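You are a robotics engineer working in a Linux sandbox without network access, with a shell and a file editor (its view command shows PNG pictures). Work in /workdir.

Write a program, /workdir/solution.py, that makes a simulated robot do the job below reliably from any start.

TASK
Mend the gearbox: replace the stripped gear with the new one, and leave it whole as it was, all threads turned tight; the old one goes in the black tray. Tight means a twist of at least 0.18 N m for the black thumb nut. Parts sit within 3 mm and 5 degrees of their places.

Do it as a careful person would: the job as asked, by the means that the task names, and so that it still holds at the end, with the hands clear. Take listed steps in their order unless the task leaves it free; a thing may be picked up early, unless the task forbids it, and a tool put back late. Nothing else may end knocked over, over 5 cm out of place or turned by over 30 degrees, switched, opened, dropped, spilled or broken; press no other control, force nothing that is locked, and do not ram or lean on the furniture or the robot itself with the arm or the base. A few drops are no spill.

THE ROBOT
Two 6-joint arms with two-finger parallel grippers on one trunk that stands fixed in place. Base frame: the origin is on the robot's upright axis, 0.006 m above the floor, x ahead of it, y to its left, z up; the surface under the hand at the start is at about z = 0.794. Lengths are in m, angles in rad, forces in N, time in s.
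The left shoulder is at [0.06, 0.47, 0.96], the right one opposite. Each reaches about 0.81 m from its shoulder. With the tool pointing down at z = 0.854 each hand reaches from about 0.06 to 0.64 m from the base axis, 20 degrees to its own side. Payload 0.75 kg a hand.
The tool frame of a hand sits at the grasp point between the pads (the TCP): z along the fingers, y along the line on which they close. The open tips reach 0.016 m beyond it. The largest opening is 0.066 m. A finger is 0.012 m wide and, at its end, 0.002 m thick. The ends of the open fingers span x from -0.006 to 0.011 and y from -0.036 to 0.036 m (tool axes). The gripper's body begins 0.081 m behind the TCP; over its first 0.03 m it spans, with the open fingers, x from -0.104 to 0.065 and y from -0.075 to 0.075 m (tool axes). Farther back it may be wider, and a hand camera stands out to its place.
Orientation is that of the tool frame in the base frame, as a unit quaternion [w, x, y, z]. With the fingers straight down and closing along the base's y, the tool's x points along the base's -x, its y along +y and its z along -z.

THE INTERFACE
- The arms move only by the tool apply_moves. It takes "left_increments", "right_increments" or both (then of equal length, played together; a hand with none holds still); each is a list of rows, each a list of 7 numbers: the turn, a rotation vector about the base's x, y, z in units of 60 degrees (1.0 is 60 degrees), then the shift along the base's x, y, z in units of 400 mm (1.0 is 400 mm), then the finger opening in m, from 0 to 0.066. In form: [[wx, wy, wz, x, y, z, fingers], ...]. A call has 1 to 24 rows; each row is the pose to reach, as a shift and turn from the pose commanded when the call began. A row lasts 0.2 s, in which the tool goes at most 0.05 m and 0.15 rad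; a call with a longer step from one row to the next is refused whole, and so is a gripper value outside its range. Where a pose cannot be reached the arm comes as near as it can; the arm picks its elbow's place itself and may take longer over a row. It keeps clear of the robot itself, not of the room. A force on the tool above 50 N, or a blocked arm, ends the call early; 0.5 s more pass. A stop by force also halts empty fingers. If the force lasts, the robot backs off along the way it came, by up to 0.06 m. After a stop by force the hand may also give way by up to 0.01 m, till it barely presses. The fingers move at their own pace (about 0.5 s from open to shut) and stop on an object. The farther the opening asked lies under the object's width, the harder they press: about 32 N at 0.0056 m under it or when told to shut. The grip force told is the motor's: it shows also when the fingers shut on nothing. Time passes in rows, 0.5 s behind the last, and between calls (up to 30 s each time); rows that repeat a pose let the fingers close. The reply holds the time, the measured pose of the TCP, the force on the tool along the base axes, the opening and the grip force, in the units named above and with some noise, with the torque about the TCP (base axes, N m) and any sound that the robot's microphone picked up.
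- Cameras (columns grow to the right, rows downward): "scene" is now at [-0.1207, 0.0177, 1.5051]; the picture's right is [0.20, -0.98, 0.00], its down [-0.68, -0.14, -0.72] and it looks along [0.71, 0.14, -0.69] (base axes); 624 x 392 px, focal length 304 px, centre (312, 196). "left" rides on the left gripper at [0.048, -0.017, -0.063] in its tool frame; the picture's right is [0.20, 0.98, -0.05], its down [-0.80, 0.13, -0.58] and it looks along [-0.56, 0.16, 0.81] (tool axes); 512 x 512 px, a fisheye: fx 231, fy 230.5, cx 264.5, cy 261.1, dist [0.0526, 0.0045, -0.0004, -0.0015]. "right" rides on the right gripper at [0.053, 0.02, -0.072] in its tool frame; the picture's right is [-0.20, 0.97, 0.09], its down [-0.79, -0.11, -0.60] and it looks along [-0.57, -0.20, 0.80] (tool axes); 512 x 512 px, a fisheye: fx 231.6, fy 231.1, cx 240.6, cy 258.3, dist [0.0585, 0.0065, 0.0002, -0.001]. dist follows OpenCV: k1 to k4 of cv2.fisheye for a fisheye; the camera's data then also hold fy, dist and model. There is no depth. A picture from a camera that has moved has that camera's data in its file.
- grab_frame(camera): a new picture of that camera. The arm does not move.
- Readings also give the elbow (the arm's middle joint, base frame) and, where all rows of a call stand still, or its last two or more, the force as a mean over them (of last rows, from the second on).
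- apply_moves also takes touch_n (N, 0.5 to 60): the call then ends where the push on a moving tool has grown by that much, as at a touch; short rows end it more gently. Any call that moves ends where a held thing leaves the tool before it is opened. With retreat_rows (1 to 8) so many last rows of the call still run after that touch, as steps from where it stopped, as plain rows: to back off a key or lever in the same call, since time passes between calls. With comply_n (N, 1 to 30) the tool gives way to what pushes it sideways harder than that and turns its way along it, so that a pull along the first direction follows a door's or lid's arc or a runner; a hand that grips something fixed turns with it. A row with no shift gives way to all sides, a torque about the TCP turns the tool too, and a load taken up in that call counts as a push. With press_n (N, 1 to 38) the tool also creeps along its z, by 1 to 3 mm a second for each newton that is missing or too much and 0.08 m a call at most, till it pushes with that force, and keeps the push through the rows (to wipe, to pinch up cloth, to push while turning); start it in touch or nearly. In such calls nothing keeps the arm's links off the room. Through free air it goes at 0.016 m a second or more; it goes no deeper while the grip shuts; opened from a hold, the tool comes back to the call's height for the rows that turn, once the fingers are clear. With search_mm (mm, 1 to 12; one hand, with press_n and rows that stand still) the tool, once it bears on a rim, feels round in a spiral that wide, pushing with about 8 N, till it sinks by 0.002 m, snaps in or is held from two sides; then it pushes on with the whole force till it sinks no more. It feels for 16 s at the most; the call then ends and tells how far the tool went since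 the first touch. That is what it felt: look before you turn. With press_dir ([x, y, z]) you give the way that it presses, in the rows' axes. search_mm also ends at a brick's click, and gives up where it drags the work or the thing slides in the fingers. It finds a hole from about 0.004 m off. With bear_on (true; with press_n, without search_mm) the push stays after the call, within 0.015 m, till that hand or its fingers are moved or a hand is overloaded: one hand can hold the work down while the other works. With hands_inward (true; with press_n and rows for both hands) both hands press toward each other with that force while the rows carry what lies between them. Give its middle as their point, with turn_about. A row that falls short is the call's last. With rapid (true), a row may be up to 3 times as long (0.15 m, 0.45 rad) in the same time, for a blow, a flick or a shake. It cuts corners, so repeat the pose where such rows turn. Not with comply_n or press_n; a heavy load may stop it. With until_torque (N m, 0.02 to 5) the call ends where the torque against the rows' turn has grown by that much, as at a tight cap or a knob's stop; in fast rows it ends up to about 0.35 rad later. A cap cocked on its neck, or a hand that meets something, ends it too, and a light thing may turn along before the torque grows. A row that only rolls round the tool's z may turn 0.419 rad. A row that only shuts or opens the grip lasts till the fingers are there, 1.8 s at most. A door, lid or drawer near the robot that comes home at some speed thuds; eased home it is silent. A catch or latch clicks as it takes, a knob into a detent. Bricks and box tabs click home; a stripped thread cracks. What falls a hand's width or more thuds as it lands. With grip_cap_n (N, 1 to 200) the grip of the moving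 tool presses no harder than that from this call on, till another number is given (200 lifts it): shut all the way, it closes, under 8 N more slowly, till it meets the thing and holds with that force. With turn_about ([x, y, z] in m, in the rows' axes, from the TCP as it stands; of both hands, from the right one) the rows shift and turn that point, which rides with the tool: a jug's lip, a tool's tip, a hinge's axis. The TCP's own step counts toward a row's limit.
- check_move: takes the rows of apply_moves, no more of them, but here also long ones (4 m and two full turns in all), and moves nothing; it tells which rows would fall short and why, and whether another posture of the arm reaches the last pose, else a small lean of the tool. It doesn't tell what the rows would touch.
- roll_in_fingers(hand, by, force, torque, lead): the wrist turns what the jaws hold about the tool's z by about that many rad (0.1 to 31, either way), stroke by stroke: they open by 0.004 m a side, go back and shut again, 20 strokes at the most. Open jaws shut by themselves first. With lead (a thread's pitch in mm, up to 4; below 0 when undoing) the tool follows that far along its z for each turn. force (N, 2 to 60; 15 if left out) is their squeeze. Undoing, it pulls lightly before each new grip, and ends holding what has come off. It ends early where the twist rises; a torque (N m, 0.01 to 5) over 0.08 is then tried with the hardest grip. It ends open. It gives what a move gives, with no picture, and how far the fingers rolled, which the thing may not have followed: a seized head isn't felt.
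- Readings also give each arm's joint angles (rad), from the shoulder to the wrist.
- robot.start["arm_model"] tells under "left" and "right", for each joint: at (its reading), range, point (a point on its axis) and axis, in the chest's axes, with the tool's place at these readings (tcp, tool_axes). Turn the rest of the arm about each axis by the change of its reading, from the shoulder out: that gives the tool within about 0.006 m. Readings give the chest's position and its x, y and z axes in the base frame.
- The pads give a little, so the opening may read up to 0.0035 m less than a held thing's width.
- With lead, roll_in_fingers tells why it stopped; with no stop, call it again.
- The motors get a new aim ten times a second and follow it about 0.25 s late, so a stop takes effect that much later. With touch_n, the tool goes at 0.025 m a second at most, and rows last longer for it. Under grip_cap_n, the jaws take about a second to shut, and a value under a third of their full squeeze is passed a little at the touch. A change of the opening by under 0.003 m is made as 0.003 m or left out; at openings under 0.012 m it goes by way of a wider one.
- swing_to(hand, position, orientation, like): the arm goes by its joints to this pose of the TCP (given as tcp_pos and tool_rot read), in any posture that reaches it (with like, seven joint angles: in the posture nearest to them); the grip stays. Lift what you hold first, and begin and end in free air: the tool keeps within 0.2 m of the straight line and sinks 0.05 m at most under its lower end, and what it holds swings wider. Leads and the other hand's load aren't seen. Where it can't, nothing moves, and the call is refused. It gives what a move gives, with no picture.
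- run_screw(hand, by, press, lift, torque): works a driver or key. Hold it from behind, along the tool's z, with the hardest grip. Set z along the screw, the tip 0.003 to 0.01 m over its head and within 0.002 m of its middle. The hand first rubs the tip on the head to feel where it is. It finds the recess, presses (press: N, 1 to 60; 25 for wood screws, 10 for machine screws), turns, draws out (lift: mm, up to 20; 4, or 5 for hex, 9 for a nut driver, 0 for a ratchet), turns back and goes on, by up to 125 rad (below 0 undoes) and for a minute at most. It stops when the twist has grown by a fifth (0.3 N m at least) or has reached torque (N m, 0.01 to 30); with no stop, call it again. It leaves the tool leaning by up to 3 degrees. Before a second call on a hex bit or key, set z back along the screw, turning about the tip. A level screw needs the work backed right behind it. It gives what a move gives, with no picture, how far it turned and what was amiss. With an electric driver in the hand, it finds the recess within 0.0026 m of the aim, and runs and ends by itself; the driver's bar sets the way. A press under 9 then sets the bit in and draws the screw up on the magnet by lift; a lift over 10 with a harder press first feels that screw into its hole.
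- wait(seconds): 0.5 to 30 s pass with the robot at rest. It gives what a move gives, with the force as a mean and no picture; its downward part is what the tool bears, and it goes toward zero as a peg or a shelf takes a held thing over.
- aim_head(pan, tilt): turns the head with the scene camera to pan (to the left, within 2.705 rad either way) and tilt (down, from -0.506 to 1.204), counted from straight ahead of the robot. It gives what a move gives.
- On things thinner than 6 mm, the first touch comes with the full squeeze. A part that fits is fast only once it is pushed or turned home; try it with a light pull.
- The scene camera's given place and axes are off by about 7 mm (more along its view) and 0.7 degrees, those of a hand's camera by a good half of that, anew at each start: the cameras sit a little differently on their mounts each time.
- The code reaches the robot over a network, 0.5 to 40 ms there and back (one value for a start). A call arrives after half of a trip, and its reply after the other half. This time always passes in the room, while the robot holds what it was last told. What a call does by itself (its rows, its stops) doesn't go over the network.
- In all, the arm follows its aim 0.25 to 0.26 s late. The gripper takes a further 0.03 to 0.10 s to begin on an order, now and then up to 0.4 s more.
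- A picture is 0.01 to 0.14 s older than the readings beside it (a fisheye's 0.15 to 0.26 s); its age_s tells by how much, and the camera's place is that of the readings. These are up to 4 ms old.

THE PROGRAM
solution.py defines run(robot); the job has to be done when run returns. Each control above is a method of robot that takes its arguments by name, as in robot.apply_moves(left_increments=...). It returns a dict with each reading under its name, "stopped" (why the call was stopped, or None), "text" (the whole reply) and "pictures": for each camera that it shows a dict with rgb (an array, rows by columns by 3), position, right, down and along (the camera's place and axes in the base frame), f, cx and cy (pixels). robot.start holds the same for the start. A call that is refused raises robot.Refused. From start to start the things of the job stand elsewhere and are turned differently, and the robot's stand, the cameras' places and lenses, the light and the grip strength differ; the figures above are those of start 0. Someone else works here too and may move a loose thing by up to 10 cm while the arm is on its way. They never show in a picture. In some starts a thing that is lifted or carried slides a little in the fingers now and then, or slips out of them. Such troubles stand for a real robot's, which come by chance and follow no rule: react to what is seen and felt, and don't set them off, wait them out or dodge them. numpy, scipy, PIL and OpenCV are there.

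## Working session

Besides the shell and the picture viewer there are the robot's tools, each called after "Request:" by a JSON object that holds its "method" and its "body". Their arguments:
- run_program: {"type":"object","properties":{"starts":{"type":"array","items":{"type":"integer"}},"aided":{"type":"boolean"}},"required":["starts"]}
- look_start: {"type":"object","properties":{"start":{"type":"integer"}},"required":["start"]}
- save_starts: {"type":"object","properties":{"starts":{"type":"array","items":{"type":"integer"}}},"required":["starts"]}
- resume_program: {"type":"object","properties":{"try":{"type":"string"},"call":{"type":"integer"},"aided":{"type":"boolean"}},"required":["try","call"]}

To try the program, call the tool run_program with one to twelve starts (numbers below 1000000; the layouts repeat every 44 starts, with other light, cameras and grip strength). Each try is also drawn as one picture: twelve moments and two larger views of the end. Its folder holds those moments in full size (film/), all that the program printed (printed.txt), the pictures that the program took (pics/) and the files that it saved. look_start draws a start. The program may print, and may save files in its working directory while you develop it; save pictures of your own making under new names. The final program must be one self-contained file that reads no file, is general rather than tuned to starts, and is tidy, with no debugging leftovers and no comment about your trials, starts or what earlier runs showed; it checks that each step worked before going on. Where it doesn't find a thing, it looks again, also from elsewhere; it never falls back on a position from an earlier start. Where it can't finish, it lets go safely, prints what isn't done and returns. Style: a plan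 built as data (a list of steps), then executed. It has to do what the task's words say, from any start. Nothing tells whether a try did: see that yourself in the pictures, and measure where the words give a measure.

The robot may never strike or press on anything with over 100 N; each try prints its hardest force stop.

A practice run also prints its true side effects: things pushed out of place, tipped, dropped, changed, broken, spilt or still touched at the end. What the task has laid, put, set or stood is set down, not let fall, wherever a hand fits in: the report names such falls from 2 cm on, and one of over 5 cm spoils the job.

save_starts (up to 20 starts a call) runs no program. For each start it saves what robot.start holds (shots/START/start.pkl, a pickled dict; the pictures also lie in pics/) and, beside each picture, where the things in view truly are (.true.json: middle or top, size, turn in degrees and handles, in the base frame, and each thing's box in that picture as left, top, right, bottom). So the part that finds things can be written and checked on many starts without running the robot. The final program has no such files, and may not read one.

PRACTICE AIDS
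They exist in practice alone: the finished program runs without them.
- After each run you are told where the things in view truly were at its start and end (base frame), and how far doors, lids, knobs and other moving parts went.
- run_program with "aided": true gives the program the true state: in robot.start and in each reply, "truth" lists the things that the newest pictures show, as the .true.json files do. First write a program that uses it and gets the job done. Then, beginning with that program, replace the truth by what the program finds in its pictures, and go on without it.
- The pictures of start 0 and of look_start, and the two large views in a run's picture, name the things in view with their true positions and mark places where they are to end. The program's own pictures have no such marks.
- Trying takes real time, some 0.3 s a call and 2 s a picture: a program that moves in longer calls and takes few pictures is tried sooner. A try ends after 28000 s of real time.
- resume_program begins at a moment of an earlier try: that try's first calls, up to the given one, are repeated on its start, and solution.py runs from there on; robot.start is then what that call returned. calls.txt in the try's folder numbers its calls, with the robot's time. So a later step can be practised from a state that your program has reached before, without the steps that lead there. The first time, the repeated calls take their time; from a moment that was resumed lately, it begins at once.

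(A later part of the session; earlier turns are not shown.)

```bash
cd /workdir && cat src/g_bench.py src/h_plan.py src/i_job.py
```

```text
class Bench:
    """A map of the bench from an overview: where its bare top is, and where something may stand."""

    CELL, HALF = 4 * MM, 0.6

    def __init__(self, view, world):
        camera = view.pose
        self.eye = camera[:3, 3]
        self.points, rgb, seen = top_view(view, camera, world.box[:3, 3], self.HALF, self.CELL)
        things = [(BODY, world.box)] + [(part.solids, world.pose(part)) for part in world.parts + world.trays
                                        if part.local is not None]
        things = [(solids, scaled(inv(camera) @ pose, world.size)) for solids, pose in things]
        known = hidden(things, apply(inv(camera), self.points.reshape(-1, 3))).reshape(seen.shape)
        known = ndimage.binary_dilation(known, iterations=3)
        r, g, b = np.moveaxis(np.log(cv2.medianBlur(rgb, 3) + 12.0), -1, 0)
        tone = np.dstack([1.5 * (r - g), g - b, 0.3 * g])
        tone -= np.median(tone[ndimage.binary_dilation(known, iterations=6) & ~known], 0)
        even = norm(ndimage.morphological_gradient(cv2.GaussianBlur(tone, (0, 0), 0.8), (3, 3, 1))) < 0.05
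        glare = seen & ~known & even & (tone[..., 2] > 0.02)
        bare = ndimage.binary_opening(seen & ~known & (norm(tone) < 0.18), iterations=2)
        bare |= ndimage.binary_propagation(bare & glare, mask=ndimage.binary_opening(glare, iterations=2))
        mat = tone[..., 0] < min(0.55 * np.percentile(tone[seen, 0], 8), -0.4)
        mat = seen & ~known & ndimage.binary_closing(mat, iterations=2)
        bare |= known & (ndimage.distance_transform_edt(~bare) < ndimage.distance_transform_edt(~mat))
        bare = ndimage.binary_opening(ndimage.binary_closing(bare, iterations=2), iterations=3)
        regions = ndimage.label(bare)[0]
        bare = regions == np.bincount(regions[known & bare], minlength=2)[1:].argmax() + 1
        clutter = ndimage.binary_opening(~(bare | mat | known), iterations=3)
        bare = ndimage.binary_fill_holes(bare) & ~clutter
        bare &= np.roll(bare, 4, 0)  # the front face looks like the top
        self.from_clutter, self.from_edge = self.depth(~clutter), self.depth(bare)

    def shift(self, by):
        self.eye, self.points = self.eye + by, self.points + by

    def depth(self, mask):
        return (ndimage.distance_transform_edt(mask) - ndimage.distance_transform_edt(~mask)) * self.CELL

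    def lookup(self, grid, points):
        cells = np.clip(np.rint((points - self.points[0, 0]) / self.CELL).astype(int), 0, len(grid) - 1)
        return grid[cells[..., 0], cells[..., 1]]

    def inside(self, points):
        """How far points lie within the bare top."""
        return self.lookup(self.from_edge, points)

    def room(self, points):
        """How far points are from unknown things: those leave the top hidden both below and behind."""
        rays = points - self.eye
        behind = self.eye + rays * (self.points[0, 0, 2] - self.eye[2]) / rays[..., 2:]
        return np.maximum(self.lookup(self.from_clutter, points), self.lookup(self.from_clutter, behind))


# ---------------------------------------------------------------- choosing grips and places

TIP = 16 * MM  # from the TCP to the fingertips
AJAR = 14 * MM  # how much wider than a part the jaws open
AWKWARD = 10.0  # the cost of a pose at one of its limits
REACH = (0.54, 0.595)  # from shoulder to wrist: with ease, and at most
LEANS = (0, -0.1, 0.1, -0.2, 0.2, -0.3, 0.3, -0.4, 0.4, -0.5, 0.5)
ALL_ROUND = np.arange(24) * np.pi / 12
LENGTHWISE = np.add.outer([0, np.pi], [0, -0.25, 0.25, -0.5, 0.5]).ravel()

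Stands = namedtuple("Stands", "poses costs ignore")  # poses that a part might take, and what it may touch there
Choice = namedtuple("Choice", "cost arm grip source target")


def ramp(value, easy, limit):
    """A cost that grows from nothing at easy to AWKWARD at limit."""
    return AWKWARD * np.maximum((value - easy) / (limit - easy), 0) ** 3


def turned(pose, yaws):
    return np.array([pose @ level((0, 0, 0), yaw) for yaw in yaws])


def spread_out(poses, points):
    """The points in each of the poses."""
    return points @ poses[:, :3, :3].transpose(0, 2, 1) + poses[:, None, :3, 3]


def bearing(vectors):
    return np.arctan2(vectors[..., 1], vectors[..., 0])


def rim(half):
    """Points round an oblong, or round a circle if its halves are equal."""
    points = np.array([(x, y, 0) for x in np.linspace(-1, 1, 7) for y in (-1, 0, 1) if y or abs(x) == 1])
    return unit(points) * half[0] if half[0] == half[1] else points * np.r_[half, 0]


def hand_points(arm, opening):
    """Points that bound the hand, in tool axes: fingers, body and camera."""
    sections = [(-4, 11, 2, 16), (-10, 15, 12, -7), (-17, 21, 22, -29), (-30, 40, 26, -50)]
    points = [(x, side * (opening / MM / 2 + y), z) for *xs, y, z in sections for x in xs for side in (1, -1)]
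    points += [(x, y, -81) for x in (-104, -20, 65) for y in (-75, 0, 75)]
    points += [arm.mount[:3, 3] / MM + (x, y, 8) for x in (-15, 20) for y in (-20, 20)]
    return np.array(points) * MM


class Planner:
    """Chooses the arm, the grip and the place for a part."""

    def __init__(self, world, bench):
        self.world, self.bench = world, bench

    def best(self, arm, stands, grip=np.eye(4), opening=WIDE):
        """The cost and pose of the stand that the arm serves best with this grip."""
        tools = stands.poses @ grip
        wrists = tools[:, :3, 3] - arm.hand_length * tools[:, :3, 2] - arm.shoulder
        rolls = abs(wrap(bearing(-tools[:, :3, 0]) - bearing(wrists)))
        costs = stands.costs + ramp(norm(wrists + 0.02 * UP), *REACH) + ramp(rolls, 2.3, 2.85) + 0.05 * rolls
        few = np.argsort(costs)[:300]
        points = spread_out(tools[few], hand_points(arm, opening))
        costs = costs[few] + ramp(self.world.room(points, stands.ignore).min(1), 0.025, 0.002)
        costs += ramp(self.bench.room(points).min(1), 0.04, -0.004)
        return costs.min(), stands.poses[few[costs.argmin()]]

    def opening(self, part):
        return min(part.width * self.world.size + AJAR, WIDE)

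    def grip(self, part, turn=0.0, lean=0.0):
        """The tool's pose in a part's axes. A nut lies on the wrist's axis, the rest in the middle of the pads."""
        pad = np.array([0 if part in self.world.nuts else 2.5 * MM, 0, TIP])
        tips = part.grip * self.world.size + UP * abs(lean) * 4 * MM
        return pointing_down(tips, turn) @ frame(rot((0, lean, 0))) @ frame(None, -pad)

    def choose(self, part, targets):
        """The best way to take a part from where it is to one of the targets."""
        sources, best = self.present(part), None
        for lean in LEANS[:1] if part in self.world.nuts else LEANS:
            for arm in self.world.arms:
                for turn in (0,) if part.round else (0, np.pi):
                    grip = self.grip(part, turn, lean)
                    cost, source = self.best(arm, sources, grip, self.opening(part))
                    cost += ramp(abs(lean), -0.2, 0.42 if self.world in (*sources.ignore, *targets.ignore) else 0.7)
                    cost += 0.5 * turn * (part is self.world.rod)  # the fingers would hide its long end
                    if best is None or cost < best.cost:
                        more, target = self.best(arm, targets, grip, self.opening(part))
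                        if best is None or cost + more < best.cost:
                            best = Choice(cost + more, arm, grip, source, target)
        return best

    def present(self, part):
        """A part where it is."""
        world, pose = self.world, self.world.pose(part)
        if part.holder is world:
            return self.seat(part, frame(world.box[:3, :3], pose[:3, 3]) if part.round else pose)
        around = [tray for tray in world.trays if outside(apply(inv(tray.local), pose[:3, 3]), tray.half) < 0]
        return Stands(turned(pose, ALL_ROUND if part.round else [0]), 0.0, (part, *around))

    def seat(self, part, pose=None):
        """A part in the gearbox. The jaws close across it, clear of the other shafts."""
        yaws = ALL_ROUND if part in self.world.nuts else LENGTHWISE if part.round else np.zeros(1)
        costs = 0.0 if part in self.world.nuts else 4 * np.sin(yaws) ** 2
        return Stands(turned(self.world.seat(part) if pose is None else pose, yaws), costs, (part, self.world))

    def tray(self, part):
        """A part on the floor of the black tray."""
        places = np.array([(x, y, 4) for x in (-10, 0, 10) for y in (-10, 0, 10)]) * MM
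        poses = np.concatenate([turned(self.world.bin.local @ level(place), ALL_ROUND) for place in places])
        return Stands(poses, np.repeat(100 * norm(places[:, :2]), len(ALL_ROUND)), (part, self.world.bin))

    def aside(self, part, taker=None):
        """A part on the bare table near the gearbox, if need be where another arm can take it."""
        world, steps = self.world, np.arange(-0.32, 0.33, 0.0125)
        places = world.box[:3, 3] + [(x, y, 0) for x in steps for y in steps]
        places = places[np.minimum(self.bench.inside(places), world.room(places, (part,))) > part.half.min()]
        if not len(places):
            raise Failure(f"there is no room on the table for the {part.name}")
        poses = np.tile(turned(np.eye(4), ALL_ROUND), (len(places), 1, 1))
        poses[:, :3, 3] = places = np.repeat(places, len(ALL_ROUND), 0)
        points = spread_out(poses, rim(part.half * world.size))
        costs = ramp(self.bench.inside(points).min(1), 0.035, -0.004) + 8 * norm(places - world.box[:3, 3])
        costs += ramp(world.room(points, (part,)).min(1), 0.045, 0.008)
        if taker:
            costs += 60 * np.maximum(norm((places - taker.shoulder)[:, :2]) - 0.52, 0)
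        return Stands(poses, costs - costs.min(), (part,))

    def stretch(self, poses):
        """The cost of reaching both nuts, with the gearbox in each of these poses."""
        world = self.world
        nuts = spread_out(poses, np.array([nut.seat[:3, 3] for nut in world.nuts]) * world.size)
        spans = [norm(nuts + UP * (0.04 + arm.hand_length) - arm.shoulder) for arm in world.arms]
        return ramp(np.min(spans, 0), *REACH).sum(1)

    def slid(self, part, home=None):
        """The gearbox slid to where the arms reach its nuts, or back home."""
        world, steps = self.world, np.arange(-10, 11) * 0.01
        origin = world.box if home is None else level((*home[:2, 3], world.table), yaw_of(home))
        moves = np.array([(x, y, 0, 0, 0, yaw) for x in steps for y in steps for yaw in np.linspace(-0.3, 0.3, 5)])
        poses = np.array([moved(origin, move) for move in moves])
        points = spread_out(poses, rim(np.array([0.096, 0.042]) * world.size) + [0.006, 0, 0])
        costs = 40 * norm((poses - world.box)[:, :2, 3]) + 4 * abs(moves[:, 5])
        costs += ramp(world.room(points, (world,)).min(1), 0.02, 0)
        if home is None:
            costs += self.stretch(poses) + ramp(self.bench.inside(points).min(1), 0.02, -0.015)
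        else:
            costs += ramp(norm(moves[:, :2]), 0.012, 0.03) + ramp(abs(moves[:, 5]), 0, 0.3)
        return Stands(poses, costs - costs.min(), (world,))

    def book(self):
        """Keeps a place on the table for each part that is laid aside, the most demanding first."""
        world = self.world
        for part in (world.cover, *world.nuts, world.rod, world.green):
            if part.holder is not world:
                continue
            choice = self.choose(part, self.aside(part))
            part.booked = choice.target
            note("booked", part.name, choice.arm.side, round(choice.cost, 1), choice.target[:3, 3] * 1000)

    def viewpoint(self, arm, target, distance, turn=0.0, lean=0.0):
        """The cost and tool pose of a view of target from above, with the wrist near this turn and lean."""
        eye, out = arm.mount[:3, 3], unit((target - arm.shoulder) * [1, 1, 0])
        aside = np.cross(out, UP)
        options = [(far, twist, tip) for far in (0, 0.03, 0.06) for twist in wrap(ALL_ROUND)
                   for tip in np.arange(-0.4, 0.8, 0.1)]
        tools = []
        for far, twist, tip in options:
            tool = frame(rot(aside * tip) @ rot(UP * (bearing(out) + twist)) @ DOWN)
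            tools.append(shifted(tool, target - apply(tool, eye + (distance + far) * unit([0.025, 0, TIP] - eye))))
        tools, (far, twist, tip) = np.array(tools), np.transpose(options)
        costs = 20 * far + (twist - turn) ** 2 + 15 * (tip - lean) ** 2
        costs += ramp(tools[:, 2, 3] - self.world.table, 0.125, 0.11)
        return self.best(arm, Stands(tools, costs, ()))


# ---------------------------------------------------------------- getting about and looking

CROSSING = 0.115  # the TCP's height over the table at which hand and load clear the gearbox
LYING = np.array([5 * MM, 5 * MM, 1.5 * MM, 0.005, 0.005, 0.08])  # how far a part may be off: on the table,
HELD = np.array([2 * MM, 0.3 * MM, 2 * MM, 0.012, 0.04, 0.012])  # in the fingers,
PIVOTING = HELD * [0.3, 1, 0.2, 1, 1, 1]  # in the fingers if it is long and held by one end,
THREADED = np.array([0.4 * MM, 0.4 * MM, 3 * MM, 0.01, 0.01, 1e-4])  # and on a stud or shaft
WIDER = (16, 10, 6, 3, 2)  # pixels within which the edges of a part that has shifted are sought


class Scout:
    """Moves the hands about and finds things with the cameras."""

    def __init__(self, robot):
        self.robot, self.world = robot, World(robot)
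        self.planner = self.home = None
        self.tracked = False  # whether the last picture showed the gearbox where it should be

    def nearest(self, position):
        return min(self.world.arms, key=lambda arm: norm(arm.shoulder - position))

    def raised(self, pose):
        return shifted(pose, UP * max(self.world.table + CROSSING - pose[2, 3], 0))

    def rise(self, arm):
        if arm.pose[2, 3] < self.world.table + CROSSING - 5 * MM:
            arm.go(self.raised(arm.pose), pace=0.02)

    def withdraw(self, busy=None):
        """Brings the arms to rest, save a busy one."""
        for arm in self.world.arms:
            if arm is not busy:
                self.rise(arm)
                arm.rest()

    def travel(self, arm, goal):
        """Goes up, across and down to goal, with the other arm at rest; the hand turns where it has room."""
        self.withdraw(arm)
        middle = arm.shoulder + 0.85 * (self.world.box[:3, 3] - arm.shoulder)

        def carried(pose, place):
            turn = bearing(place - arm.shoulder) - bearing(pose[:3, 3] - arm.shoulder)
            return frame(rot(UP * turn) @ pose[:3, :3], (*place[:2], pose[2, 3]))

        end = self.raised(goal)
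        arm.unfold(shifted(carried(end, middle), 0.04 * UP))
        self.rise(arm)
        arm.play[:] = 0
        start = arm.pose
        places = np.array([(start[:3, 3] + end[:3, 3]) / 2, start[:3, 3], end[:3, 3], (*middle[:2], end[2, 3])])
        sweep = 0.13 * np.column_stack([np.cos(ALL_ROUND), np.sin(ALL_ROUND), 0 * ALL_ROUND]) + 0.08 * UP
        place = places[np.minimum(self.planner.bench.room(places[:, None] + sweep).min(1), 0.02).argmax()]
        arm.go(carried(start, place), carried(end, place), end)
        if end[2, 3] > goal[2, 3] + MM:
            arm.go(goal, pace=0.02)

    def overview(self, pan):
        self.withdraw()
        self.robot.aim_head(pan=pan, tilt=0.95)
        return View(self.robot.grab_frame(camera="scene")["pictures"]["scene"])

    def view(self, target, distance, turn=0.0, lean=0.0, arm=None):
        """A hand picture of target, by default from the arm that gets there best; and that arm."""
        arms = [arm] if arm else self.world.arms
        views = {arm: self.planner.viewpoint(arm, target, distance, turn, lean) for arm in arms}
        arm = min(views, key=lambda arm: views[arm][0] + 2 * arm.resting)
        self.travel(arm, views[arm][1])
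        return arm, arm.snap()

    def look(self, arm):
        shot = arm.snap()
        self.tracked = self.world.track(arm, shot)
        note("look", self.tracked, truth=self.world)
        return shot

    def refine(self, arm, shot, part, spread):
        """Takes a part's pose from a picture that shows it about where it is expected; False if it does not."""
        world, spread = self.world, np.r_[spread[:5], 1e-4 if part.round else spread[5]]
        share, pose = world.locate(arm, shot, part, [world.pose(part)], spread)
        for wider, doubt, gain in ((spread, 0.97, 0.015), (3 * spread + np.repeat([MM, 0], 3), SURE, 0.12)):
            if share < doubt:
                other = world.locate(arm, shot, part, [world.pose(part)], wider, WIDER)
                if other[0] > share + gain:
                    share, pose = other
        if share > GOOD:
            world.assign(part, part.holder, pose)
        return share > GOOD

    def spot(self, arm, shot, part, centre):
        """Seeks a lying part round centre in a picture; False if it is not there."""
        world = self.world
        guesses = world.guesses(arm, shot, part, centre)[:4]
        if part in (world.cover, world.rod):
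            guesses = [pose for guess in guesses for pose in turned(guess, (0, np.pi))]
        share, pose = world.locate(arm, shot, part, guesses, LYING * [1, 1, 3, 1, 1, 1], (8, 5, 3, 2))
        if share > GOOD:
            if part in world.trays:
                pose[2, 3] = world.table
            world.assign(part, None, pose)
        return share > GOOD

    def haunts(self, part):
        """Where to look for a part, and from which side: where it was, then where overviews suggest."""
        last = self.world.pose(part)
        for turn in (0, 2.1, -2.1):
            yield last, turn
        for pan in (0, -0.5, 0.5):
            for guess in self.world.suggest(self.overview(pan), part)[:3]:
                if self.planner.bench.room(guess[:3, 3] + 0.1 * UP) > 0:
                    yield guess, 4 * pan

    def seek_box(self, arm=None):
        """Finds the gearbox; gives the arm and the picture that showed it."""
        world = self.world
        for pose, turn in self.haunts(world.case):
            world.state[[0, 1, 3]] = *pose[:2, 3], yaw_of(pose)
            seeker, shot = self.view(pose[:3, 3] + 0.04 * UP, 0.21, turn, 0.15, arm)
            if seeker.bracket is seeker.told:
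                seeker.calibrate([seeker.first, shot])
            if world.track(seeker, shot, search=True):
                return seeker, shot
        raise Failure("the gearbox is nowhere to be seen")

    def seek(self, part, arm=None):
        """Finds a lying part; gives the arm and the picture that showed it."""
        for pose, turn in self.haunts(part):
            centre = np.r_[pose[:2, 3], self.world.table + 2 * MM]
            seeker, shot = self.view(centre, 0.19, turn, arm=arm)
            if self.spot(seeker, shot, part, centre):
                note("found", part.name, part.local[:3, 3] * 1000)
                return seeker, shot
            if arm and turn < 0:
                raise Mishap(f"the {part.name} is not where it was")
        raise Failure(f"the {part.name} is nowhere to be seen")

    def calibrate(self, arm):
        """Learns an arm's errors from pictures of the gearbox from several sides."""
        world, shots = self.world, [arm.first, self.seek_box(arm)[1]]
        for distance, turn, lean in ((0.17, -1.7, 0.1), (0.17, 1.7, 0.1), (0.16, 0, 0.5), (0.14, 0, 0)):
            shots.append(self.view(world.box[:3, 3] + 0.04 * UP, distance, turn, lean, arm)[1])
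            if len(shots) < 5:
                arm.calibrate(shots)
            self.tracked = world.track(arm, shots[-1])
            note("track", self.tracked, truth=world)
        note("offsets", arm.offset * 1000, arm.bend * 1000)

    def survey(self):
        """Maps the bench, calibrates both arms and finds the gearbox, the trays and the new gear."""
        world = self.world
        for pan in (0, -0.4, 0.4):
            view = self.overview(pan)
            for part in (world.case, *world.trays):
                guesses = world.suggest(view, part)
                if not guesses:
                    break
                if part is world.case:
                    world.state[[0, 1, 3]] = *guesses[0][:2, 3], yaw_of(guesses[0])
                else:
                    part.local = guesses[0]
            else:
                break
        else:
            raise Failure(f"the {part.name} is nowhere to be seen")
        self.planner, rough = Planner(world, Bench(view, world)), world.box[:3, 3]
        for arm in sorted(world.arms, key=lambda arm: norm(arm.shoulder - rough)):
            self.calibrate(arm)
        if norm(world.box[:3, 3] - rough) < 0.05:
            self.planner.bench.shift(world.box[:3, 3] - rough)
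        self.home = world.box
        for tray in sorted(world.trays, key=lambda tray: norm(tray.local[:3, 3] - arm.shoulder)):
            sight = self.seek(tray)
            if tray is world.spares:
                world.new.local = shifted(tray.local, 4 * MM * UP)
                if not self.spot(*sight, world.new, world.new.local[:3, 3]):
                    self.seek(world.new)
```

```bash
cd /workdir && cat src/j_skills.py
```

```text
# ---------------------------------------------------------------- the work

STROKE = 2.9  # the wrist rolls this far to either side
TIGHT = 0.18  # N m
FRICTION, LOOSE, FIRM = 0.03, 0.14, 0.36  # twists as read: of the wrist alone, at most of a loose nut, and ample
SEATED = 1.8 * MM  # how far above its seat a held part may seem to be


class Job(Scout):
    """The skills that the plan's steps use."""

    weight = 1.0  # the push on a nut that keeps the gearbox from turning along; it grows if need be

    def raised_by(self, part):
        """How far a part is above its seat."""
        return (self.world.pose(part) - self.world.seat(part))[2, 3]

    def check_grip(self, arm, part):
        if abs(arm.opening + 1.2 * MM - part.width * self.world.size) > 3 * MM:
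            raise Mishap(f"the fingers do not hold the {part.name}")

    def check_hold(self, arm, part, play=PLAY):
        """Sees how a part sits in the fingers."""
        self.check_grip(arm, part)
        local = part.local
        side = np.sign(local[1, 1])
        part.local = frame(rot(np.cross(local[:3, 1], (0, side, 0))) @ local[:3, :3], local[:3, 3] * [1, 0, 1])
        shot = arm.snap()
        if not self.refine(arm, shot, part, PIVOTING if part is self.world.rod else HELD):
            raise Mishap(f"the {part.name} has shifted in the fingers")
        self.tracked = self.world.track(arm, shot, play)
        note("hold", arm.opening, part.local[:3, 3] * 1000, rotvec(DOWN @ part.local[:3, :3]) * 1000, self.tracked, truth=self.world)

    # ------------------------------------------------------------ taking and putting

    def sight(self, arm, part):
        """Sees just where a part lies or sits."""
        seated = part.holder is self.world
        seen = self.refine(arm, self.look(arm), part, (part.slack or THREADED) if seated else LYING)
        if not seen or seated and not self.tracked:
            raise Mishap(f"the {part.name} is not where it was")

    def grasp(self, part, choice):
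        """Brings the fingers down round a part, looking as they go, and shuts them."""
        world, arm = self.world, choice.arm
        world.assign(part, part.holder, choice.source)
        top, length = (part.height - part.grip[2]) * world.size, 0 if part.round else 0.03

        def goal(height):
            return shifted(world.pose(part) @ choice.grip, UP * height)

        arm.jaws = self.planner.opening(part)
        self.travel(arm, goal(top + 0.03))
        self.sight(arm, part)
        arm.reach(goal(top + 5 * MM), 1.5 * MM, 3 * MM, length=length)
        self.sight(arm, part)
        if part.holder is world or part.grip[2] > 0:
            arm.reach(goal(0), MM, length=length)
        else:
            arm.reach(goal(2 * MM - part.grip[2]), MM, 2 * MM, length=length)
            arm.land(goal(-4 * MM)[2, 3])
        arm.grip(0, 25)

    def pick(self, part, choice):
        """Grips a part and lifts it clear."""
        world, arm = self.world, choice.arm
        seated = part.holder is world
        self.grasp(part, choice)
        world.assign(part, arm)
        world.loosen(SLIDE * seated)
        self.check_hold(arm, part, STRAIN)
        low = arm.pose
        arm.go(shifted(low, UP * (part.free * world.size * seated + 8 * MM)), pace=0.004)
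        world.loosen(SLIDE * seated)
        self.check_hold(arm, part)
        if seated and not self.tracked:
            arm.go(low, pace=0.004)
            raise Mishap(f"the gearbox moved with the {part.name}")

    def release(self, arm, part, holder):
        """Lets go of a part that has landed and draws the hand up."""
        self.world.assign(part, holder)
        arm.grip(self.planner.opening(part))
        arm.go(shifted(arm.pose, UP * (part.height - part.grip[2] + 12 * MM)), pace=0.008)

    def lower(self, arm, part, target, clearance=2 * MM):
        """Lowers a held part to the table at target and lets go of it there."""
        goal = target @ inv(part.local)
        self.travel(arm, shifted(goal, 0.03 * UP))
        arm.go(shifted(goal, clearance * UP), pace=0.008)
        if not arm.land(goal[2, 3] - 0.015):
            raise Mishap(f"nothing bears the {part.name}")
        note("landed", gap(goal, arm.pose) * 1000)
        self.release(arm, part, None)
        part.local, part.booked = level(part.local[:3, 3], yaw_of(part.local)), None

    def stand(self, arm, part, stands):
        """The best of the stands for a part as the arm holds it."""
        return self.planner.best(arm, stands, inv(part.local), self.planner.opening(part))[1]

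    def set_down(self, arm, part, stands):
        """Puts a held part down on one of the stands."""
        self.lower(arm, part, self.stand(arm, part, stands), 4 * MM)
        if not self.refine(arm, self.look(arm), part, LYING):
            raise Mishap(f"the {part.name} is not where it was put")

    def insert(self, arm, part, target, depth):
        """Lowers a held part onto its shaft, studs or guide, till it is at most depth above target."""
        world = self.world
        target = inv(world.box) @ target
        mouth, length = part.free * world.size, 0 if part.round else 0.7 * part.half[0]

        def goal(height):
            return shifted(world.box @ target, UP * height) @ inv(part.local)

        def see(play):
            self.check_hold(arm, part, play)
            if not self.tracked:
                raise Mishap("the gearbox is not where it was")

        see(PLAY)
        for _ in range(3):
            arm.reach(goal(mouth + 4 * MM), 1.5 * MM, 2.5 * MM, point=part.local[:3, 3], length=length)
            see(PLAY)
            arm.trim(goal(0.55 * mouth if part is world.rod else mouth), 0.6 * MM, part.local[:3, 3], length, landing=True)
            for width in (0, 0.014, 0.02, 0.026):
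                if width:
                    arm.wiggle(width, 1.5 * width * (not part.round))
                if not arm.land(goal(min(mouth, self.raised_by(part)) - 3 * MM)[2, 3]):
                    arm.go(goal(0), pace=0.004)
                    arm.land(goal(-4 * MM)[2, 3])
                note("down", width, self.raised_by(part) * 1000, gap(goal(0), arm.pose) * 1000)
                if self.raised_by(part) < depth:
                    break
            world.loosen()
            see(STRAIN)
            note("seen", self.raised_by(part) * 1000, gap(goal(0), arm.pose) * 1000)
            if self.raised_by(part) < depth and norm(gap(goal(0), arm.pose)[:2]) < 2.5 * MM:
                return
            arm.go(shifted(arm.pose, UP * (mouth + 5 * MM - self.raised_by(part))), pace=0.004)
        raise Mishap(f"the {part.name} does not go into its seat")

    def fetch(self, part, place):
        """Takes up a part with an arm that reaches its place; by way of the table if none reaches both."""
        planner = self.planner
        for _ in range(4):
            stands = place(part)
            choice = planner.choose(part, stands)
            note("choice", part.name, choice.arm.side, choice.cost, rotvec(choice.grip[:3, :3] @ DOWN), choice.target[:3, 3] * 1000)
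            relay = None
            if choice.cost > AWKWARD:
                stands = planner.aside(part, self.nearest(stands.poses[0, :3, 3]))
                relay = planner.choose(part, stands)
                note("relay", part.name, relay.arm.side, relay.cost, rotvec(relay.grip[:3, :3] @ DOWN), relay.target[:3, 3] * 1000)
            if relay is None or norm((relay.target - relay.source)[:3, 3]) < 0.03:
                self.pick(part, choice)
                return choice.arm
            self.pick(part, relay)
            self.set_down(relay.arm, part, stands)
        raise Failure(f"no arm can take the {part.name} to its place")

    def take_out(self, part):
        """Lifts a part out of the gearbox and lays it aside."""
        if part.holder is self.world:
            stands = self.planner.aside(part)
            choice = self.planner.choose(part, stands)
            note("choice", part.name, choice.arm.side, choice.cost, rotvec(choice.grip[:3, :3] @ DOWN), choice.target[:3, 3] * 1000)
            self.pick(part, choice)
            self.set_down(choice.arm, part, stands)

    def discard(self, part):
        """Sets a part down in the black tray."""
        tray = self.world.bin
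        arm = self.fetch(part, self.planner.tray)
        self.travel(arm, self.raised(self.stand(arm, part, self.planner.tray(part)) @ inv(part.local)))
        if not self.spot(arm, arm.snap(), tray, tray.local[:3, 3]):
            self.seek(tray, arm)
        self.set_down(arm, part, self.planner.tray(part))
        if outside(apply(inv(tray.local), part.local[:3, 3]), tray.half) > -0.018:
            raise Mishap(f"the {part.name} is not in the {tray.name}")

    def check_seat(self, arm, part, height=2 * MM):
        """Sees that a part that was let go of sits in its seat, at most this far above it."""
        world, part.local = self.world, part.seat.copy()
        world.loosen()
        if not self.refine(arm, self.look(arm), part, np.maximum(part.slack or 0, THREADED)):
            raise Mishap(f"the {part.name} is not to be seen in its seat")
        miss = gap(part.local, part.seat)
        note("seated", part.name, miss * 1000)
        miss[0] *= 0.25 if part is world.rod else 1  # it can still be slid along
        if not self.tracked or norm(miss[:3]) > 2.5 * MM or miss[2] > height or norm(miss[3:]) > 0.07:
            raise Mishap(f"the {part.name} does not sit well")

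    def put_in(self, part):
        """Puts a part into its seat in the gearbox."""
        arm = self.fetch(part, self.planner.seat)
        target = self.stand(arm, part, self.planner.seat(part))
        self.travel(arm, shifted(target, UP * (part.free + 0.025)) @ inv(part.local))
        self.insert(arm, part, target, SEATED)
        self.release(arm, part, self.world)
        self.check_seat(arm, part)

    def align(self, rod):
        """Slides the rod along its guide, by its outer end, till it is in its place."""
        world = self.world
        arm = self.view(apply(world.seat(rod), (0.02, 0, 0)), 0.13)[0]

        def short():
            return world.box[:3, 0] * (rod.seat - rod.local)[0, 3] * world.size

        for _ in range(5):
            self.sight(arm, rod)
            note("align", rod.local[:3, 3] * 1000)
            if norm(short()) < 1.6 * MM:
                return
            choice = self.planner.choose(rod, self.planner.present(rod))
            arm = choice.arm
            self.grasp(rod, choice._replace(grip=shifted(choice.grip, (0.012, 0, 0))))
            self.check_grip(arm, rod)
            goal = shifted(arm.pose, short())
            world.assign(rod, arm)
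            arm.reach(goal, 0.8 * MM, 3 * MM)
            self.release(arm, rod, world)
            self.check_seat(arm, rod)
        raise Mishap(f"the {rod.name} does not slide to its place")

    # ------------------------------------------------------------ the gearbox as a whole

    def drag(self, stands):
        """Grips the gearbox by its cover and slides it over the table to one of the stands."""
        world, case = self.world, self.world.case
        _, arm, grip, _, target = choice = self.planner.choose(case, stands)
        note("drag", arm.side, choice.cost, rotvec(grip[:3, :3] @ DOWN), gap(target, world.box) * 1000)
        arm.jaws = WIDE
        self.travel(arm, shifted(world.box @ grip, 0.04 * UP))
        for height in (0.014, 0):
            self.look(arm)
            if not self.tracked:
                raise Mishap("the gearbox is not where it was")
            arm.reach(shifted(world.box @ grip, height * UP), 1.2 * MM, 2 * MM, length=0.03)
        arm.grip(0)
        self.check_grip(arm, case)
        grip, sag = inv(world.box) @ arm.pose, arm.sag
        for _ in range(30):
            miss = gap(target @ grip, arm.pose)
            left = max(norm(miss[:2]) / 0.009, abs(miss[5]) / 0.06)
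            note("dragging", miss * 1000, (arm.sag - sag) * 1000)
            if left < 0.5 or abs(arm.sag - sag).max() > 0.3:
                break
            miss[[0, 1, 5]] /= max(left, 1)
            arm.go(moved(arm.pose, miss), pace=0.004)
        arm.ease(sag)
        arm.grip(WIDE)
        pose = arm.pose @ inv(grip)
        world.state[[0, 1, 3]] = *pose[:2, 3], yaw_of(pose)
        self.seek_box(arm)
        note("dragged", gap(target, world.box) * 1000, truth=world)

    def draw_near(self):
        """Slides the gearbox nearer if the arms would be at full stretch over its nuts."""
        planner = self.planner
        for _ in range(2):
            stands, now = planner.slid(self.world.case), planner.stretch(self.world.box[None])[0]
            if now < 4 + planner.stretch(stands.poses[[stands.costs.argmin()]])[0]:
                break
            self.drag(stands)

    def slide_home(self):
        """Slides the gearbox back to where it stood."""
        for _ in range(3):
            miss = gap(self.home, self.world.box)
            if norm(miss[:2]) < 0.03 and abs(miss[5]) < 0.3:
                return
            self.drag(self.planner.slid(self.world.case, self.home))
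        raise Failure("the gearbox does not slide back")

    # ------------------------------------------------------------ nuts

    def watch(self, arm, nut):
        """How far a gripped nut stands above its seat, by a new picture."""
        world, before = self.world, self.world.box
        world.loosen()
        self.check_hold(arm, nut, STRAIN)
        if not self.tracked or abs(gap(world.box, before)[5]) > 0.1:
            self.weight = min(self.weight + 2, 7)
            raise Mishap(f"the gearbox moved with the {nut.name}")
        note("nut", round(self.raised_by(nut) * 1000, 2), arm.opening, self.leeway(arm, nut) * 1000)
        return self.raised_by(nut)

    def leeway(self, arm, nut):
        """How far the fingertips are above the cover."""
        return (arm.pose - self.world.seat(nut))[2, 3] - TIP

    def seize(self, arm, nut, roll, force):
        """Grips a nut on its stud afresh, with the wrist rolled to this angle."""
        world = self.world
        place = world.seat(nut)[:3, 3] + UP * np.clip(self.raised_by(nut), 0, nut.free * world.size + MM)
        tcp = place + self.planner.grip(nut)[:3, 3]
        world.assign(nut, world, level(place))
        arm.grip(self.planner.opening(nut) + 4 * MM)
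        if self.leeway(arm, nut) < 3.5 * MM or norm(arm.pose[:2, 3] - tcp[:2]) > 3 * MM:
            arm.go(shifted(arm.pose, 0.015 * UP), arm.upright(tcp + 0.012 * UP), pace=0.008)
        arm.roll(roll)
        if not arm.reach(arm.upright(tcp), 0.8 * MM, 1.5 * MM):
            raise Mishap(f"the fingers do not get round the {nut.name}")
        arm.grip(0, force)
        world.assign(nut, arm, level(place, yaw_of(arm.pose) + np.pi))
        self.check_grip(arm, nut)

    def straddle(self, nut):
        """Brings open fingers down on both sides of a nut on its stud; gives the arm."""
        world, grip = self.world, self.planner.grip(nut)
        arm = self.nearest(world.seat(nut)[:3, 3])
        arm.jaws = self.planner.opening(nut)
        world.assign(nut, world, self.planner.best(arm, self.planner.present(nut), grip, arm.jaws)[1])
        self.travel(arm, shifted(world.pose(nut) @ grip, 0.03 * UP))
        if not self.refine(arm, self.look(arm), nut, THREADED) or not self.tracked:
            raise Mishap(f"the {nut.name} is not where it was")
        arm.go(shifted(world.pose(nut) @ grip, 2 * MM * UP), pace=0.012)
        return arm

    def crack(self, arm, nut):
        """Begins to undo a gripped nut in small steps; True if it then turns freely."""
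        arm.push(self.weight)
        for _ in range(4):
            arm.roll(arm.aim[5] + 0.17 * arm.undoing)
            twist = arm.twist
            self.watch(arm, nut)
            note("crack", twist, arm.twist)
            if min(twist, arm.twist) > -LOOSE:
                arm.push(0)
                return True
        return False

    def unscrew(self, nut):
        """Turns a nut off its stud and lays it aside."""
        world = self.world
        if nut.holder is not world:
            return
        self.draw_near()
        self.planner.book()
        arm = self.straddle(nut)
        top, loose = nut.free * world.size, False
        for stroke in range(18):
            self.seize(arm, nut, -STROKE * arm.undoing, 15 if loose else 200)
            loose = loose or self.crack(arm, nut)
            if not loose:
                continue
            arm.roll(STROKE * arm.undoing)
            if self.watch(arm, nut) > top - 2 * MM or stroke > 8:
                arm.push(-1)
                if self.watch(arm, nut) > top + MM:
                    break
        else:
            raise Mishap(f"the {nut.name} does not come off")
        arm.grip(0, 25)
        arm.go(shifted(arm.pose, 0.01 * UP), pace=0.005)
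        self.check_hold(arm, nut)
        self.set_down(arm, nut, self.planner.aside(nut))

    def start_thread(self, nut):
        """Sets a nut on its stud and gives it a first turn; gives the arm."""
        world = self.world
        arm = self.fetch(nut, self.planner.seat)
        self.travel(arm, shifted(self.stand(arm, nut, self.planner.seat(nut)), 0.03 * UP) @ inv(nut.local))
        arm.roll(STROKE * arm.undoing)
        self.insert(arm, nut, level(world.seat(nut)[:3, 3], yaw_of(world.pose(nut))), nut.free * world.size + SEATED)
        arm.roll(-STROKE * arm.undoing)
        self.watch(arm, nut)
        return arm

    def wind(self, arm):
        """Turns a gripped nut on in steps, small ones once it resists; gives the greatest twist that it stood."""
        arm.push(self.weight)
        resisted, twists = 0.0, [0.0, 0.0]
        while arm.aim[5] * arm.undoing > 0.3 - ROLL_MOST and resisted < 0.44 and np.mean(twists[-3:]) < FIRM:
            resists = max(twists[-2:]) > LOOSE
            step = 0.05 if resists or len(twists) < 4 else 0.25
            resisted = (resisted + step) * resists
            arm.roll(arm.aim[5] - step * arm.undoing)
            twists.append(arm.twist)
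        note("twist", len(twists), *twists[-14:], arm.opening)
        arm.roll(arm.angles[5])
        return np.convolve(twists, np.ones(3) / 3).max() - FRICTION

    def screw_on(self, nut):
        """Screws a nut onto its stud till it has stood more than a tight twist in at least two grips."""
        world = self.world
        self.draw_near()
        fresh = nut.holder is not world
        arm = self.start_thread(nut) if fresh else self.straddle(nut)
        proof = 0.0
        for stroke in range(15):
            briskly = fresh and stroke < 3 and self.raised_by(nut) > 2 * MM
            self.seize(arm, nut, STROKE * arm.undoing, 18 if briskly else 200)
            if briskly:
                arm.push(1)
                arm.roll(-STROKE * arm.undoing)
            twist = 0.0 if briskly else self.wind(arm)
            if self.watch(arm, nut) < SEATED and self.leeway(arm, nut) > 1.5 * MM:
                proof += np.clip((twist - TIGHT) / 0.08, 0, 1)
            if proof >= 2:
                break
        self.release(arm, nut, world)
        if self.raised_by(nut) > 4 * MM:
            self.unscrew(nut)
            raise Mishap(f"the thread of the {nut.name} has not taken")
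        self.check_seat(arm, nut, 1.3 * MM)
        if proof < 2:
            raise Mishap(f"the {nut.name} does not get tight")

    # ------------------------------------------------------------ after a mishap

    def let_go(self):
        """Frees the hands. A part that is still held stays where it has a support, or is laid aside."""
        world = self.world
        for arm in world.arms:
            arm.take(self.robot.wait(seconds=0.5))
            for part in [part for part in world.parts if part.holder is arm]:
                pose = world.pose(part)
                reach = part.free * world.size + (MM if part in world.nuts else -2 * MM)
                borne = norm((pose - world.seat(part))[:2, 3]) < 6 * MM and self.raised_by(part) < reach
                note("letgo", part.name, arm.opening, borne, pose[:3, 3] * 1000)
                if arm.opening > 4 * MM and not borne and pose[2, 3] > world.table + 8 * MM:
                    self.lower(arm, part, self.stand(arm, part, self.planner.aside(part)), 0.02)
                else:
                    self.release(arm, part, world if borne else None)
            if not arm.jaws:
                arm.grip(WIDE)
            self.rise(arm)

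    def recover(self, parts):
        """Frees the hands and finds the gearbox and these parts again."""
        world = self.world
        self.let_go()
        if self.home is None:
            return
        arm, shot = self.seek_box()
        for part in parts:
            guesses = [shifted(world.seat(part), UP * height) for height in np.arange(0, part.free, 4 * MM)]
            share, pose = world.locate(arm, shot, part, guesses, np.maximum(part.slack or 0, THREADED))
            if share > (GOOD if part.holder is world else SURE):
                world.assign(part, world, pose)
            else:
                world.assign(part, None)
                self.seek(part)
```

```bash
cd /workdir && cat src/z_plan.py dev/note.py dev/exp7.py dev/lib.py dev/show.py dev/ed.py dbg.sh dev/g.sh; ls runs
```

```text
# ---------------------------------------------------------------- the plan

Step = namedtuple("Step", "words skill part", defaults=[None])

PLAN = [
    Step("look over the bench", Job.survey),
    Step("unscrew", Job.unscrew, "first nut"),
    Step("unscrew", Job.unscrew, "second nut"),
    Step("take off", Job.take_out, "cover"),
    Step("take out", Job.take_out, "rod"),
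    Step("take out", Job.take_out, "green gear"),
    Step("discard", Job.discard, "stripped gear"),
    Step("put in", Job.put_in, "new gear"),
    Step("put back", Job.put_in, "green gear"),
    Step("put back", Job.put_in, "rod"),
    Step("align", Job.align, "rod"),
    Step("put back", Job.put_in, "cover"),
    Step("screw on", Job.screw_on, "first nut"),
    Step("screw on", Job.screw_on, "second nut"),
    Step("leave the gearbox where it stood", Job.slide_home),
    Step("align", Job.align, "rod"),
    Step("take the hands away", Job.withdraw),
]
ATTEMPTS = 6


def describe(step):
    return f"{step.words} the {step.part}" if step.part else step.words


def perform(job, step):
    """Does one step; after a mishap it looks at things anew and tries again."""
    parts = [part for part in job.world.parts if part.name == step.part]
    for attempt in range(ATTEMPTS):
        try:
            if attempt:
                job.recover(parts)
            return step.skill(job, *parts)
        except (Mishap, job.robot.Refused) as mishap:
            print(f"{describe(step)}: {mishap}")
            note("MISHAP", mishap)
    raise Failure(f"it went wrong {ATTEMPTS} times")


def run(robot):
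    job = Job(robot)
    for index, step in enumerate(PLAN):
        try:
            perform(job, step)
        except Failure as failure:
            print(f"Stopped, because {failure}. Not done: {'; '.join(map(describe, PLAN[index:]))}.")
            with suppress(Failure, Mishap, robot.Refused):
                job.let_go()
                job.withdraw()
            return
    print("The gearbox is mended.")
import pickle,os,time as _time
np.set_printoptions(precision=1,suppress=True,linewidth=200)
_LOG=[];_T={};_TN=[None]
_NAMES={'cover':'red gearbox cover','rod':'orange pusher rod','white tray':'white spares tray'}
def note(*a,fit=None,truth=None):
    a=[round(float(x),4 if abs(x)<.1 else 2) if isinstance(x,(float,np.floating)) else x for x in a]
    if fit is not None:
        view,things,_=fit.scene(fit.x)[0];pts=[]
        for (s,pose),(P,E,N,W) in zip(things,fit.matches[0]):
            p=view.project(apply(pose,P));pts.append(np.c_[p,(abs(((p-E)*N).sum(1))<1.2)&(W>.2)])
        with open('fits.pkl','ab') as f: pickle.dump((Spy.n,a[:2],np.vstack(pts).astype('f4'),[t[1] for t in things]),f)
    if truth is not None and _TN[0]:
        for t in _TN[0]:
            if t['name']=='gearbox' and 'centre' in t: a+=['TRUE box',t['centre'],t['yaw'],t['tilt'],'err',(truth.state[:2]-t['centre'][:2])*1000,round((truth.table-t['foot_top_z'][0])*1000,1),round(np.degrees(wrap(truth.state[3]))-t['yaw'],1),round(truth.size,3)]
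    with open('log.txt','a') as f: print(f'[{Spy.n}]',*a,file=f)
def tr(*names):
    note('TRUTH',[(t['name'],t['centre'],t['foot_top_z'],t['yaw'],t['tilt']) for t in _TN[0] or [] if 'centre' in t and any(n in t['name'] for n in names)])
class Spy:
    n=0
    def __init__(s,r): s.r=r;s.start=r.start;s.Refused=r.Refused;s.last=r.start;s.see(r.start)
    def see(s,r):
        _TN[0]=r.get('truth');_T.update({t['name']:t for t in r.get('truth') or [] if 'centre' in t})
    def __getattr__(s,k):
        def f(**a):
            r=getattr(s.r,k)(**a);Spy.n+=1
            if k=='grab_frame': s.see(r)
            else:
                s.last=r
                ex=[l for l in r['text'].split('\n') if not l.startswith(('t:','left_','right_','chest','head ','left joints allow','right joints allow','stops so far','stopped in row'))]
                if ex or r['stopped']: note('REPLY',k,r['stopped'],ex)
            with open('calls.pkl','ab') as fh: pickle.dump((Spy.n,k,a,{x:y for x,y in r.items() if x!='pictures'}),fh)
            return r
        return f
_ARM=('aim','sag','band','jaws','resting','bracket','told','angles','opening','jacobian','flicked')
def save(job,i):
    w=job.world
    for a in w.arms:a.take(job.robot.wait(seconds=.5)) if a is w.arms[0] else a.take(w.arms[0].reply)
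    def h(p): return None if p.holder is None else 'w' if p.holder is w else w.arms.index(p.holder)
    d=dict(i=i,n=Spy.n,start=job.robot.start,state=w.state.copy(),cov=w.covariance,arms=[{k:getattr(a,k) for k in _ARM} for a in w.arms],
        parts=[(h(p),p.local,p.seat) for p in w.parts+w.trays],bench=job.planner.bench.__dict__ if job.planner else None,T=_T,
        job={k:v for k,v in job.__dict__.items() if isinstance(v,(np.ndarray,float,int,bool))},booked=[p.booked for p in w.parts])
    pickle.dump(d,open(f'ck{i}.pkl','wb'));note('CHECKPOINT',i,'call',Spy.n,'t',w.arms[0].reply['t'],'cpu',round(_time.process_time()))
def restore(robot):
    """the checkpoint whose time is that of robot.start, from the run named in /workdir/dev/resume.txt"""
    run,i=open('/workdir/dev/resume.txt').read().split();d=pickle.load(open(f'/workdir/runs/{run}/ck{i}.pkl','rb'))
    now=robot.start;robot.start=d['start'];job=Job(robot);w=job.world;Spy.n=d['n'];_T.update(d['T'])
    w.state[:]=d['state'];w.covariance=d['cov'];job.__dict__.update(d['job'])
    for a,v in zip(w.arms,d['arms']):a.__dict__.update(v);a.take(now)
    for p,(h,l,s) in zip(w.parts+w.trays,d['parts']):p.holder=None if h is None else w if h=='w' else w.arms[h];p.local=l;p.seat=s
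    for p,b in zip(w.parts,d.get('booked',[])):p.booked=b
    b=Bench.__new__(Bench);b.__dict__.update(d['bench']);job.planner=Planner(w,b)
    return job,d['i']


def run(robot):
    robot=Spy(robot)
    job,i=restore(robot) if robot.start['t']>0 else (Job(robot),0)
    for i in range(i,len(PLAN)):
        try:perform(job,PLAN[i])
        except Failure as e:
            print('FAILED',i,e);job.let_go();job.withdraw();return
        save(job,i+1)
    print('DONE')
import sys,glob,pickle,json
sys.path.insert(0,'/workdir/dev')
for _f in sorted(glob.glob('/workdir/src/[a-y]_*.py')): exec(compile(open(_f).read(),_f,'exec'))
from mont import mont,zoom
np.set_printoptions(precision=2,suppress=True,linewidth=200)
def toolpose(r,h):
    q=r[h+'_tool_rot'];return frame(Rotation.from_quat([*q[1:],q[0]]).as_matrix(),r[h+'_tcp_pos'])
def start(s): return pickle.load(open(f'/workdir/shots/{s}/start.pkl','rb'))
def truth(s):
    T={}
    for c in ['scene','left','right']:
        for t in json.load(open(f'/workdir/shots/{s}/pics/000_{c}.true.json'))['things']:
            if 'centre' in t: T[t['name']]=t
    return T
def draw(fit,k=0,box=None,z=2,gamma=0.7,grid=0):
    view,things,_=fit.scene(fit.x)[k];pts=[];allp=[]
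    for (s,pose),(P,E,N,W) in zip(things,fit.matches[k]):
        p=view.project(apply(pose,P));m=abs(((p-E)*N).sum(1));ok=(m<1.2)&(W>.2)
        pts+=[(p[ok],(0,255,0)),(p[~ok],(255,0,255))];allp.append(p)
    if box is None: box=(0,0,512,512)
    if isinstance(box,int):
        a=np.vstack(allp);c=np.clip(((a.min(0)+a.max(0))/2 if len(a) else np.array([256,256])).astype(int),box//2,512-box//2);box=(c[0]-box//2,c[1]-box//2,c[0]+box//2,c[1]+box//2)
    return zoom(view.rgb,box,z,gamma,grid,pts)
FITS=[]
QUIET=[1]
def note(*a,fit=None,truth=None):
    if not QUIET[0]: print(*a)
    if fit: FITS.append(fit)
class Fake:
    def __init__(s,st):s.start=st
def load(run):
    L,P,(st,ex)=pickle.load(open(f'/workdir/runs/{run}/log.pkl','rb'));return L,{n:r for n,c,l,r in P},st,ex
def stream(f):
    with open(f,'rb') as h:
        while True:
            try: yield pickle.load(h)
            except EOFError: return
def picture(run,n):
    from PIL import Image
    ns=[m for m,k,a,r in stream(f'/workdir/runs/{run}/calls.pkl') if k=='grab_frame']
    f=sorted(glob.glob(f'/workdir/runs/{run}/pics/*.png'),key=lambda f:int(f.split('/')[-1].split('_')[0]))[ns.index(n)-len(ns)];d=json.load(open(f[:-3]+'json'));d['rgb']=np.array(Image.open(f).convert('RGB'));return d
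"""show.py run n1 n2 [run2 n3 ...] [z=crop size] [raw]: pictures with the fitted points"""
from lib import *
crop=([int(a[2:]) for a in sys.argv if a.startswith('z=')]+[512])[0];ims=[];ns=[]
for arg in sys.argv[1:]:
    if '_start' in arg: run=arg;F=list(stream(f'/workdir/runs/{run}/fits.pkl'))
    if not arg.isdigit():continue
    n=int(arg);ns.append(run[9:]+':'+arg)
    last={tuple(a):p for m,a,p,*_ in sorted((f for f in F if f[0]==n),key=lambda f:f[2][:,2].sum())};pts=[];c=np.array([256,256])
    for a,p in last.items():
        if 'raw' not in sys.argv:pts+=[(p[p[:,2]>0,:2],(0,255,0) if a[0]=='box' else (0,255,255)),(p[p[:,2]==0,:2],(255,0,255))]
        if a[0]=='part' and len(p):c=p[:,:2].mean(0)
    rgb=picture(run,n)['rgb']
    if rgb.shape[0]!=512:rgb=np.pad(rgb,((0,120),(0,0),(0,0)))[:,56:568]
    c=np.clip(c.astype(int),crop//2,512-crop//2);ims.append(zoom(rgb,(*(c-crop//2),*(c+crop//2)),400/crop,1 if 'lin' in sys.argv else .75,0,pts))
mont(ims,min(4,len(ims)),labels=ns)
import os
def _p(p): return '/workdir/'+p if os.path.exists('/workdir/'+p) else '/workdir/src/'+p
def edit(p,*pairs):
    if isinstance(pairs[0],str): pairs=list(zip(pairs[::2],pairs[1::2]))
    p=_p(p);s=open(p).read()
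    for a,b in pairs:
        assert a in s,(p,a)
        s=s.replace(a,b)
    open(p,'w').write(s)
def between(p,a,b,new):
    p=_p(p);s=open(p).read();i=s.index(a);j=s.index(b,i+1) if b else len(s)
    open(p,'w').write(s[:i]+new+s[j:])
#!/bin/bash
cd /workdir; ./build.sh src/z_plan.py dev/note.py dev/exp7.py "$@"; python3 -m pyflakes solution.py 2>/dev/null | grep -v redefinition
#!/bin/bash
# g.sh run 'pattern' [width]
grep -E "^\[[0-9]+\] ($2)" /workdir/runs/$1/log.txt | sed 's/TRUE box//; s/  */ /g; s/\[ /[/g' | cut -c1-${3:-120}
004_start1
005_start1
006_start2
006_start35
006_start39
007_start35
008_start21
009_start21
010_start21
011_start21
012_start21
013_start21
014_start12
014_start33
014_start42
014_start8
015_start21
015_start35
016_start21
016_start35
017_start21
018_start21
019_start21
020_start12
020_start35
021_start35
022_start0
022_start22
022_start35
022_start4
022_start6
022_start7
```

```bash
cd /workdir/dev && python3 show.py 022_start4 47 50 53 022_start6 50 53 56 022_start0 42 022_start35 446 raw z=512 && cat ../build.sh && ls ../runs/022_start4 | head -30 && ../dev/g.sh 022_start4 'found|part|MISHAP' | head -40
```

```text
#!/bin/bash
cd /workdir; cat src/[a-y]_*.py "$@" > solution.py; python3 -m py_compile solution.py
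calls.pkl
calls.txt
ck1.pkl
ck2.pkl
ck3.pkl
ck4.pkl
ck5.pkl
ck6.pkl
ck7.pkl
film
film.png
fits.pkl
log.txt
pics
printed.txt
solution.py
[42] part black tray 112 0.93 [2.1 -0.1 -5.1 0.3 -1.7 -70. ]
[42] found black tray [461. -102.5 797.2]
[47] part white tray 110 0.92 [-0.7 -0. 0.1 -2. 1. -49.6]
[47] found white tray [392.3 250.4 797.2]
[47] part new gear 65 0.2 [3. -6.9 1.4 0.4 -0.1 -0.9]
[47] part new gear 37 0.14 [-7.9 -3.1 -3.7 0. 0.1 -0.1]
[47] part new gear 41 0.29 [0. -2.2 0.8 0.1 0.1 -0.2]
[47] part new gear 85 0.09 [3.1 -3.4 2.4 0.1 -0.2 -0. ]
[50] part new gear 57 0.19 [3.7 -0.7 2.9 0.2 0.2 0.1]
[50] part new gear 85 0.12 [3.1 -2.1 2.2 0.1 0.1 -0. ]
[50] part new gear 85 0.16 [3.9 -7.6 -4.2 -0.7 -0.1 4.2]
[50] part new gear 49 0.2 [3.2 -0.9 0.9 -0. -0.1 0. ]
[53] part new gear 63 0.22 [-0.3 -2. 2.7 0.4 -0.2 -1. ]
[53] part new gear 28 0.25 [0.2 -4.9 -2.4 -0.3 0.1 -0.3]
[53] part new gear 85 0.14 [3. -2.2 2.7 0.1 -0.5 -0.3]
[53] part new gear 85 0.32 [4.1 -5.4 -4.7 -0.4 -0.1 0.1]
[57] part new gear 85 0.33 [0. -0.6 -1.2 0.7 -0.5 1.5]
[57] part new gear 85 0.21 [-2.7 0.8 -4.3 0.2 -0.4 -0.9]
[57] part new gear 85 0.18 [-1.9 2. -2.7 -0.1 0.3 -5.2]
[57] part new gear 85 0.18 [0.2 -0.6 3. -0. -0.1 0.6]
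[65] part new gear 57 0.35 [-3.1 2. 1.8 0. -0.3 -2.9]
[65] part new gear 79 0.23 [-5.4 -1.2 0.2 0.1 -0.7 -3.4]
[65] part new gear 85 0.39 [3.3 1.3 -3.5 -0.7 0.8 -3. ]
[65] part new gear 79 0.24 [-8.2 -3.9 0.7 0.3 -1.3 0.1]
[68] part new gear 85 0.27 [2.1 2.2 -6.7 -0.8 0. 2.7]
[68] part new gear 85 0.36 [-4.8 -2.4 8.2 -0.8 -0.2 0.3]
[68] part new gear 85 0.38 [2.8 -0.7 -5.3 -0.4 -0.5 4.7]
[68] part new gear 85 0.24 [0.1 -0.6 0.1 -0.3 0.8 0.2]
[73] part new gear 85 0.52 [3.4 1.3 -3.5 -0.1 1.7 -1. ]
[73] part new gear 78 0.31 [5.1 -0.1 3.8 0.2 0.7 -0.2]
[73] part new gear 85 0.18 [1.4 0.9 -4.5 -0.3 0.7 -0.8]
[73] part new gear 85 0.22 [-0.5 -3.6 -9.4 0.2 0.5 1.3]
[73] found new gear [555.9 -328.4 795.6]
[80] part first nut 59 0.83 [-0. -0.1 0.4 -0.4 2.9 -0. ]
[80] part first nut 46 0.07 [-0.3 -0.4 -13.4 0.4 -0. -0. ]
[93] part first nut 34 0.97 [-0.7 0.1 0.7 -4.1 37.5 0. ]
[97] part first nut 34 1.0 [-0.1 0.1 0.4 -1.4 2.8 -0. ]
[106] part first nut 37 1.0 [0.2 0.1 -0.6 -2.7 14. -0. ]
[114] part first nut 35 1.0 [-0.2 0.1 -0. -1.7 26.5 -0. ]
[125] part first nut 36 1.0 [-0.4 0.1 0.5 -3. 26.2 0. ]
```

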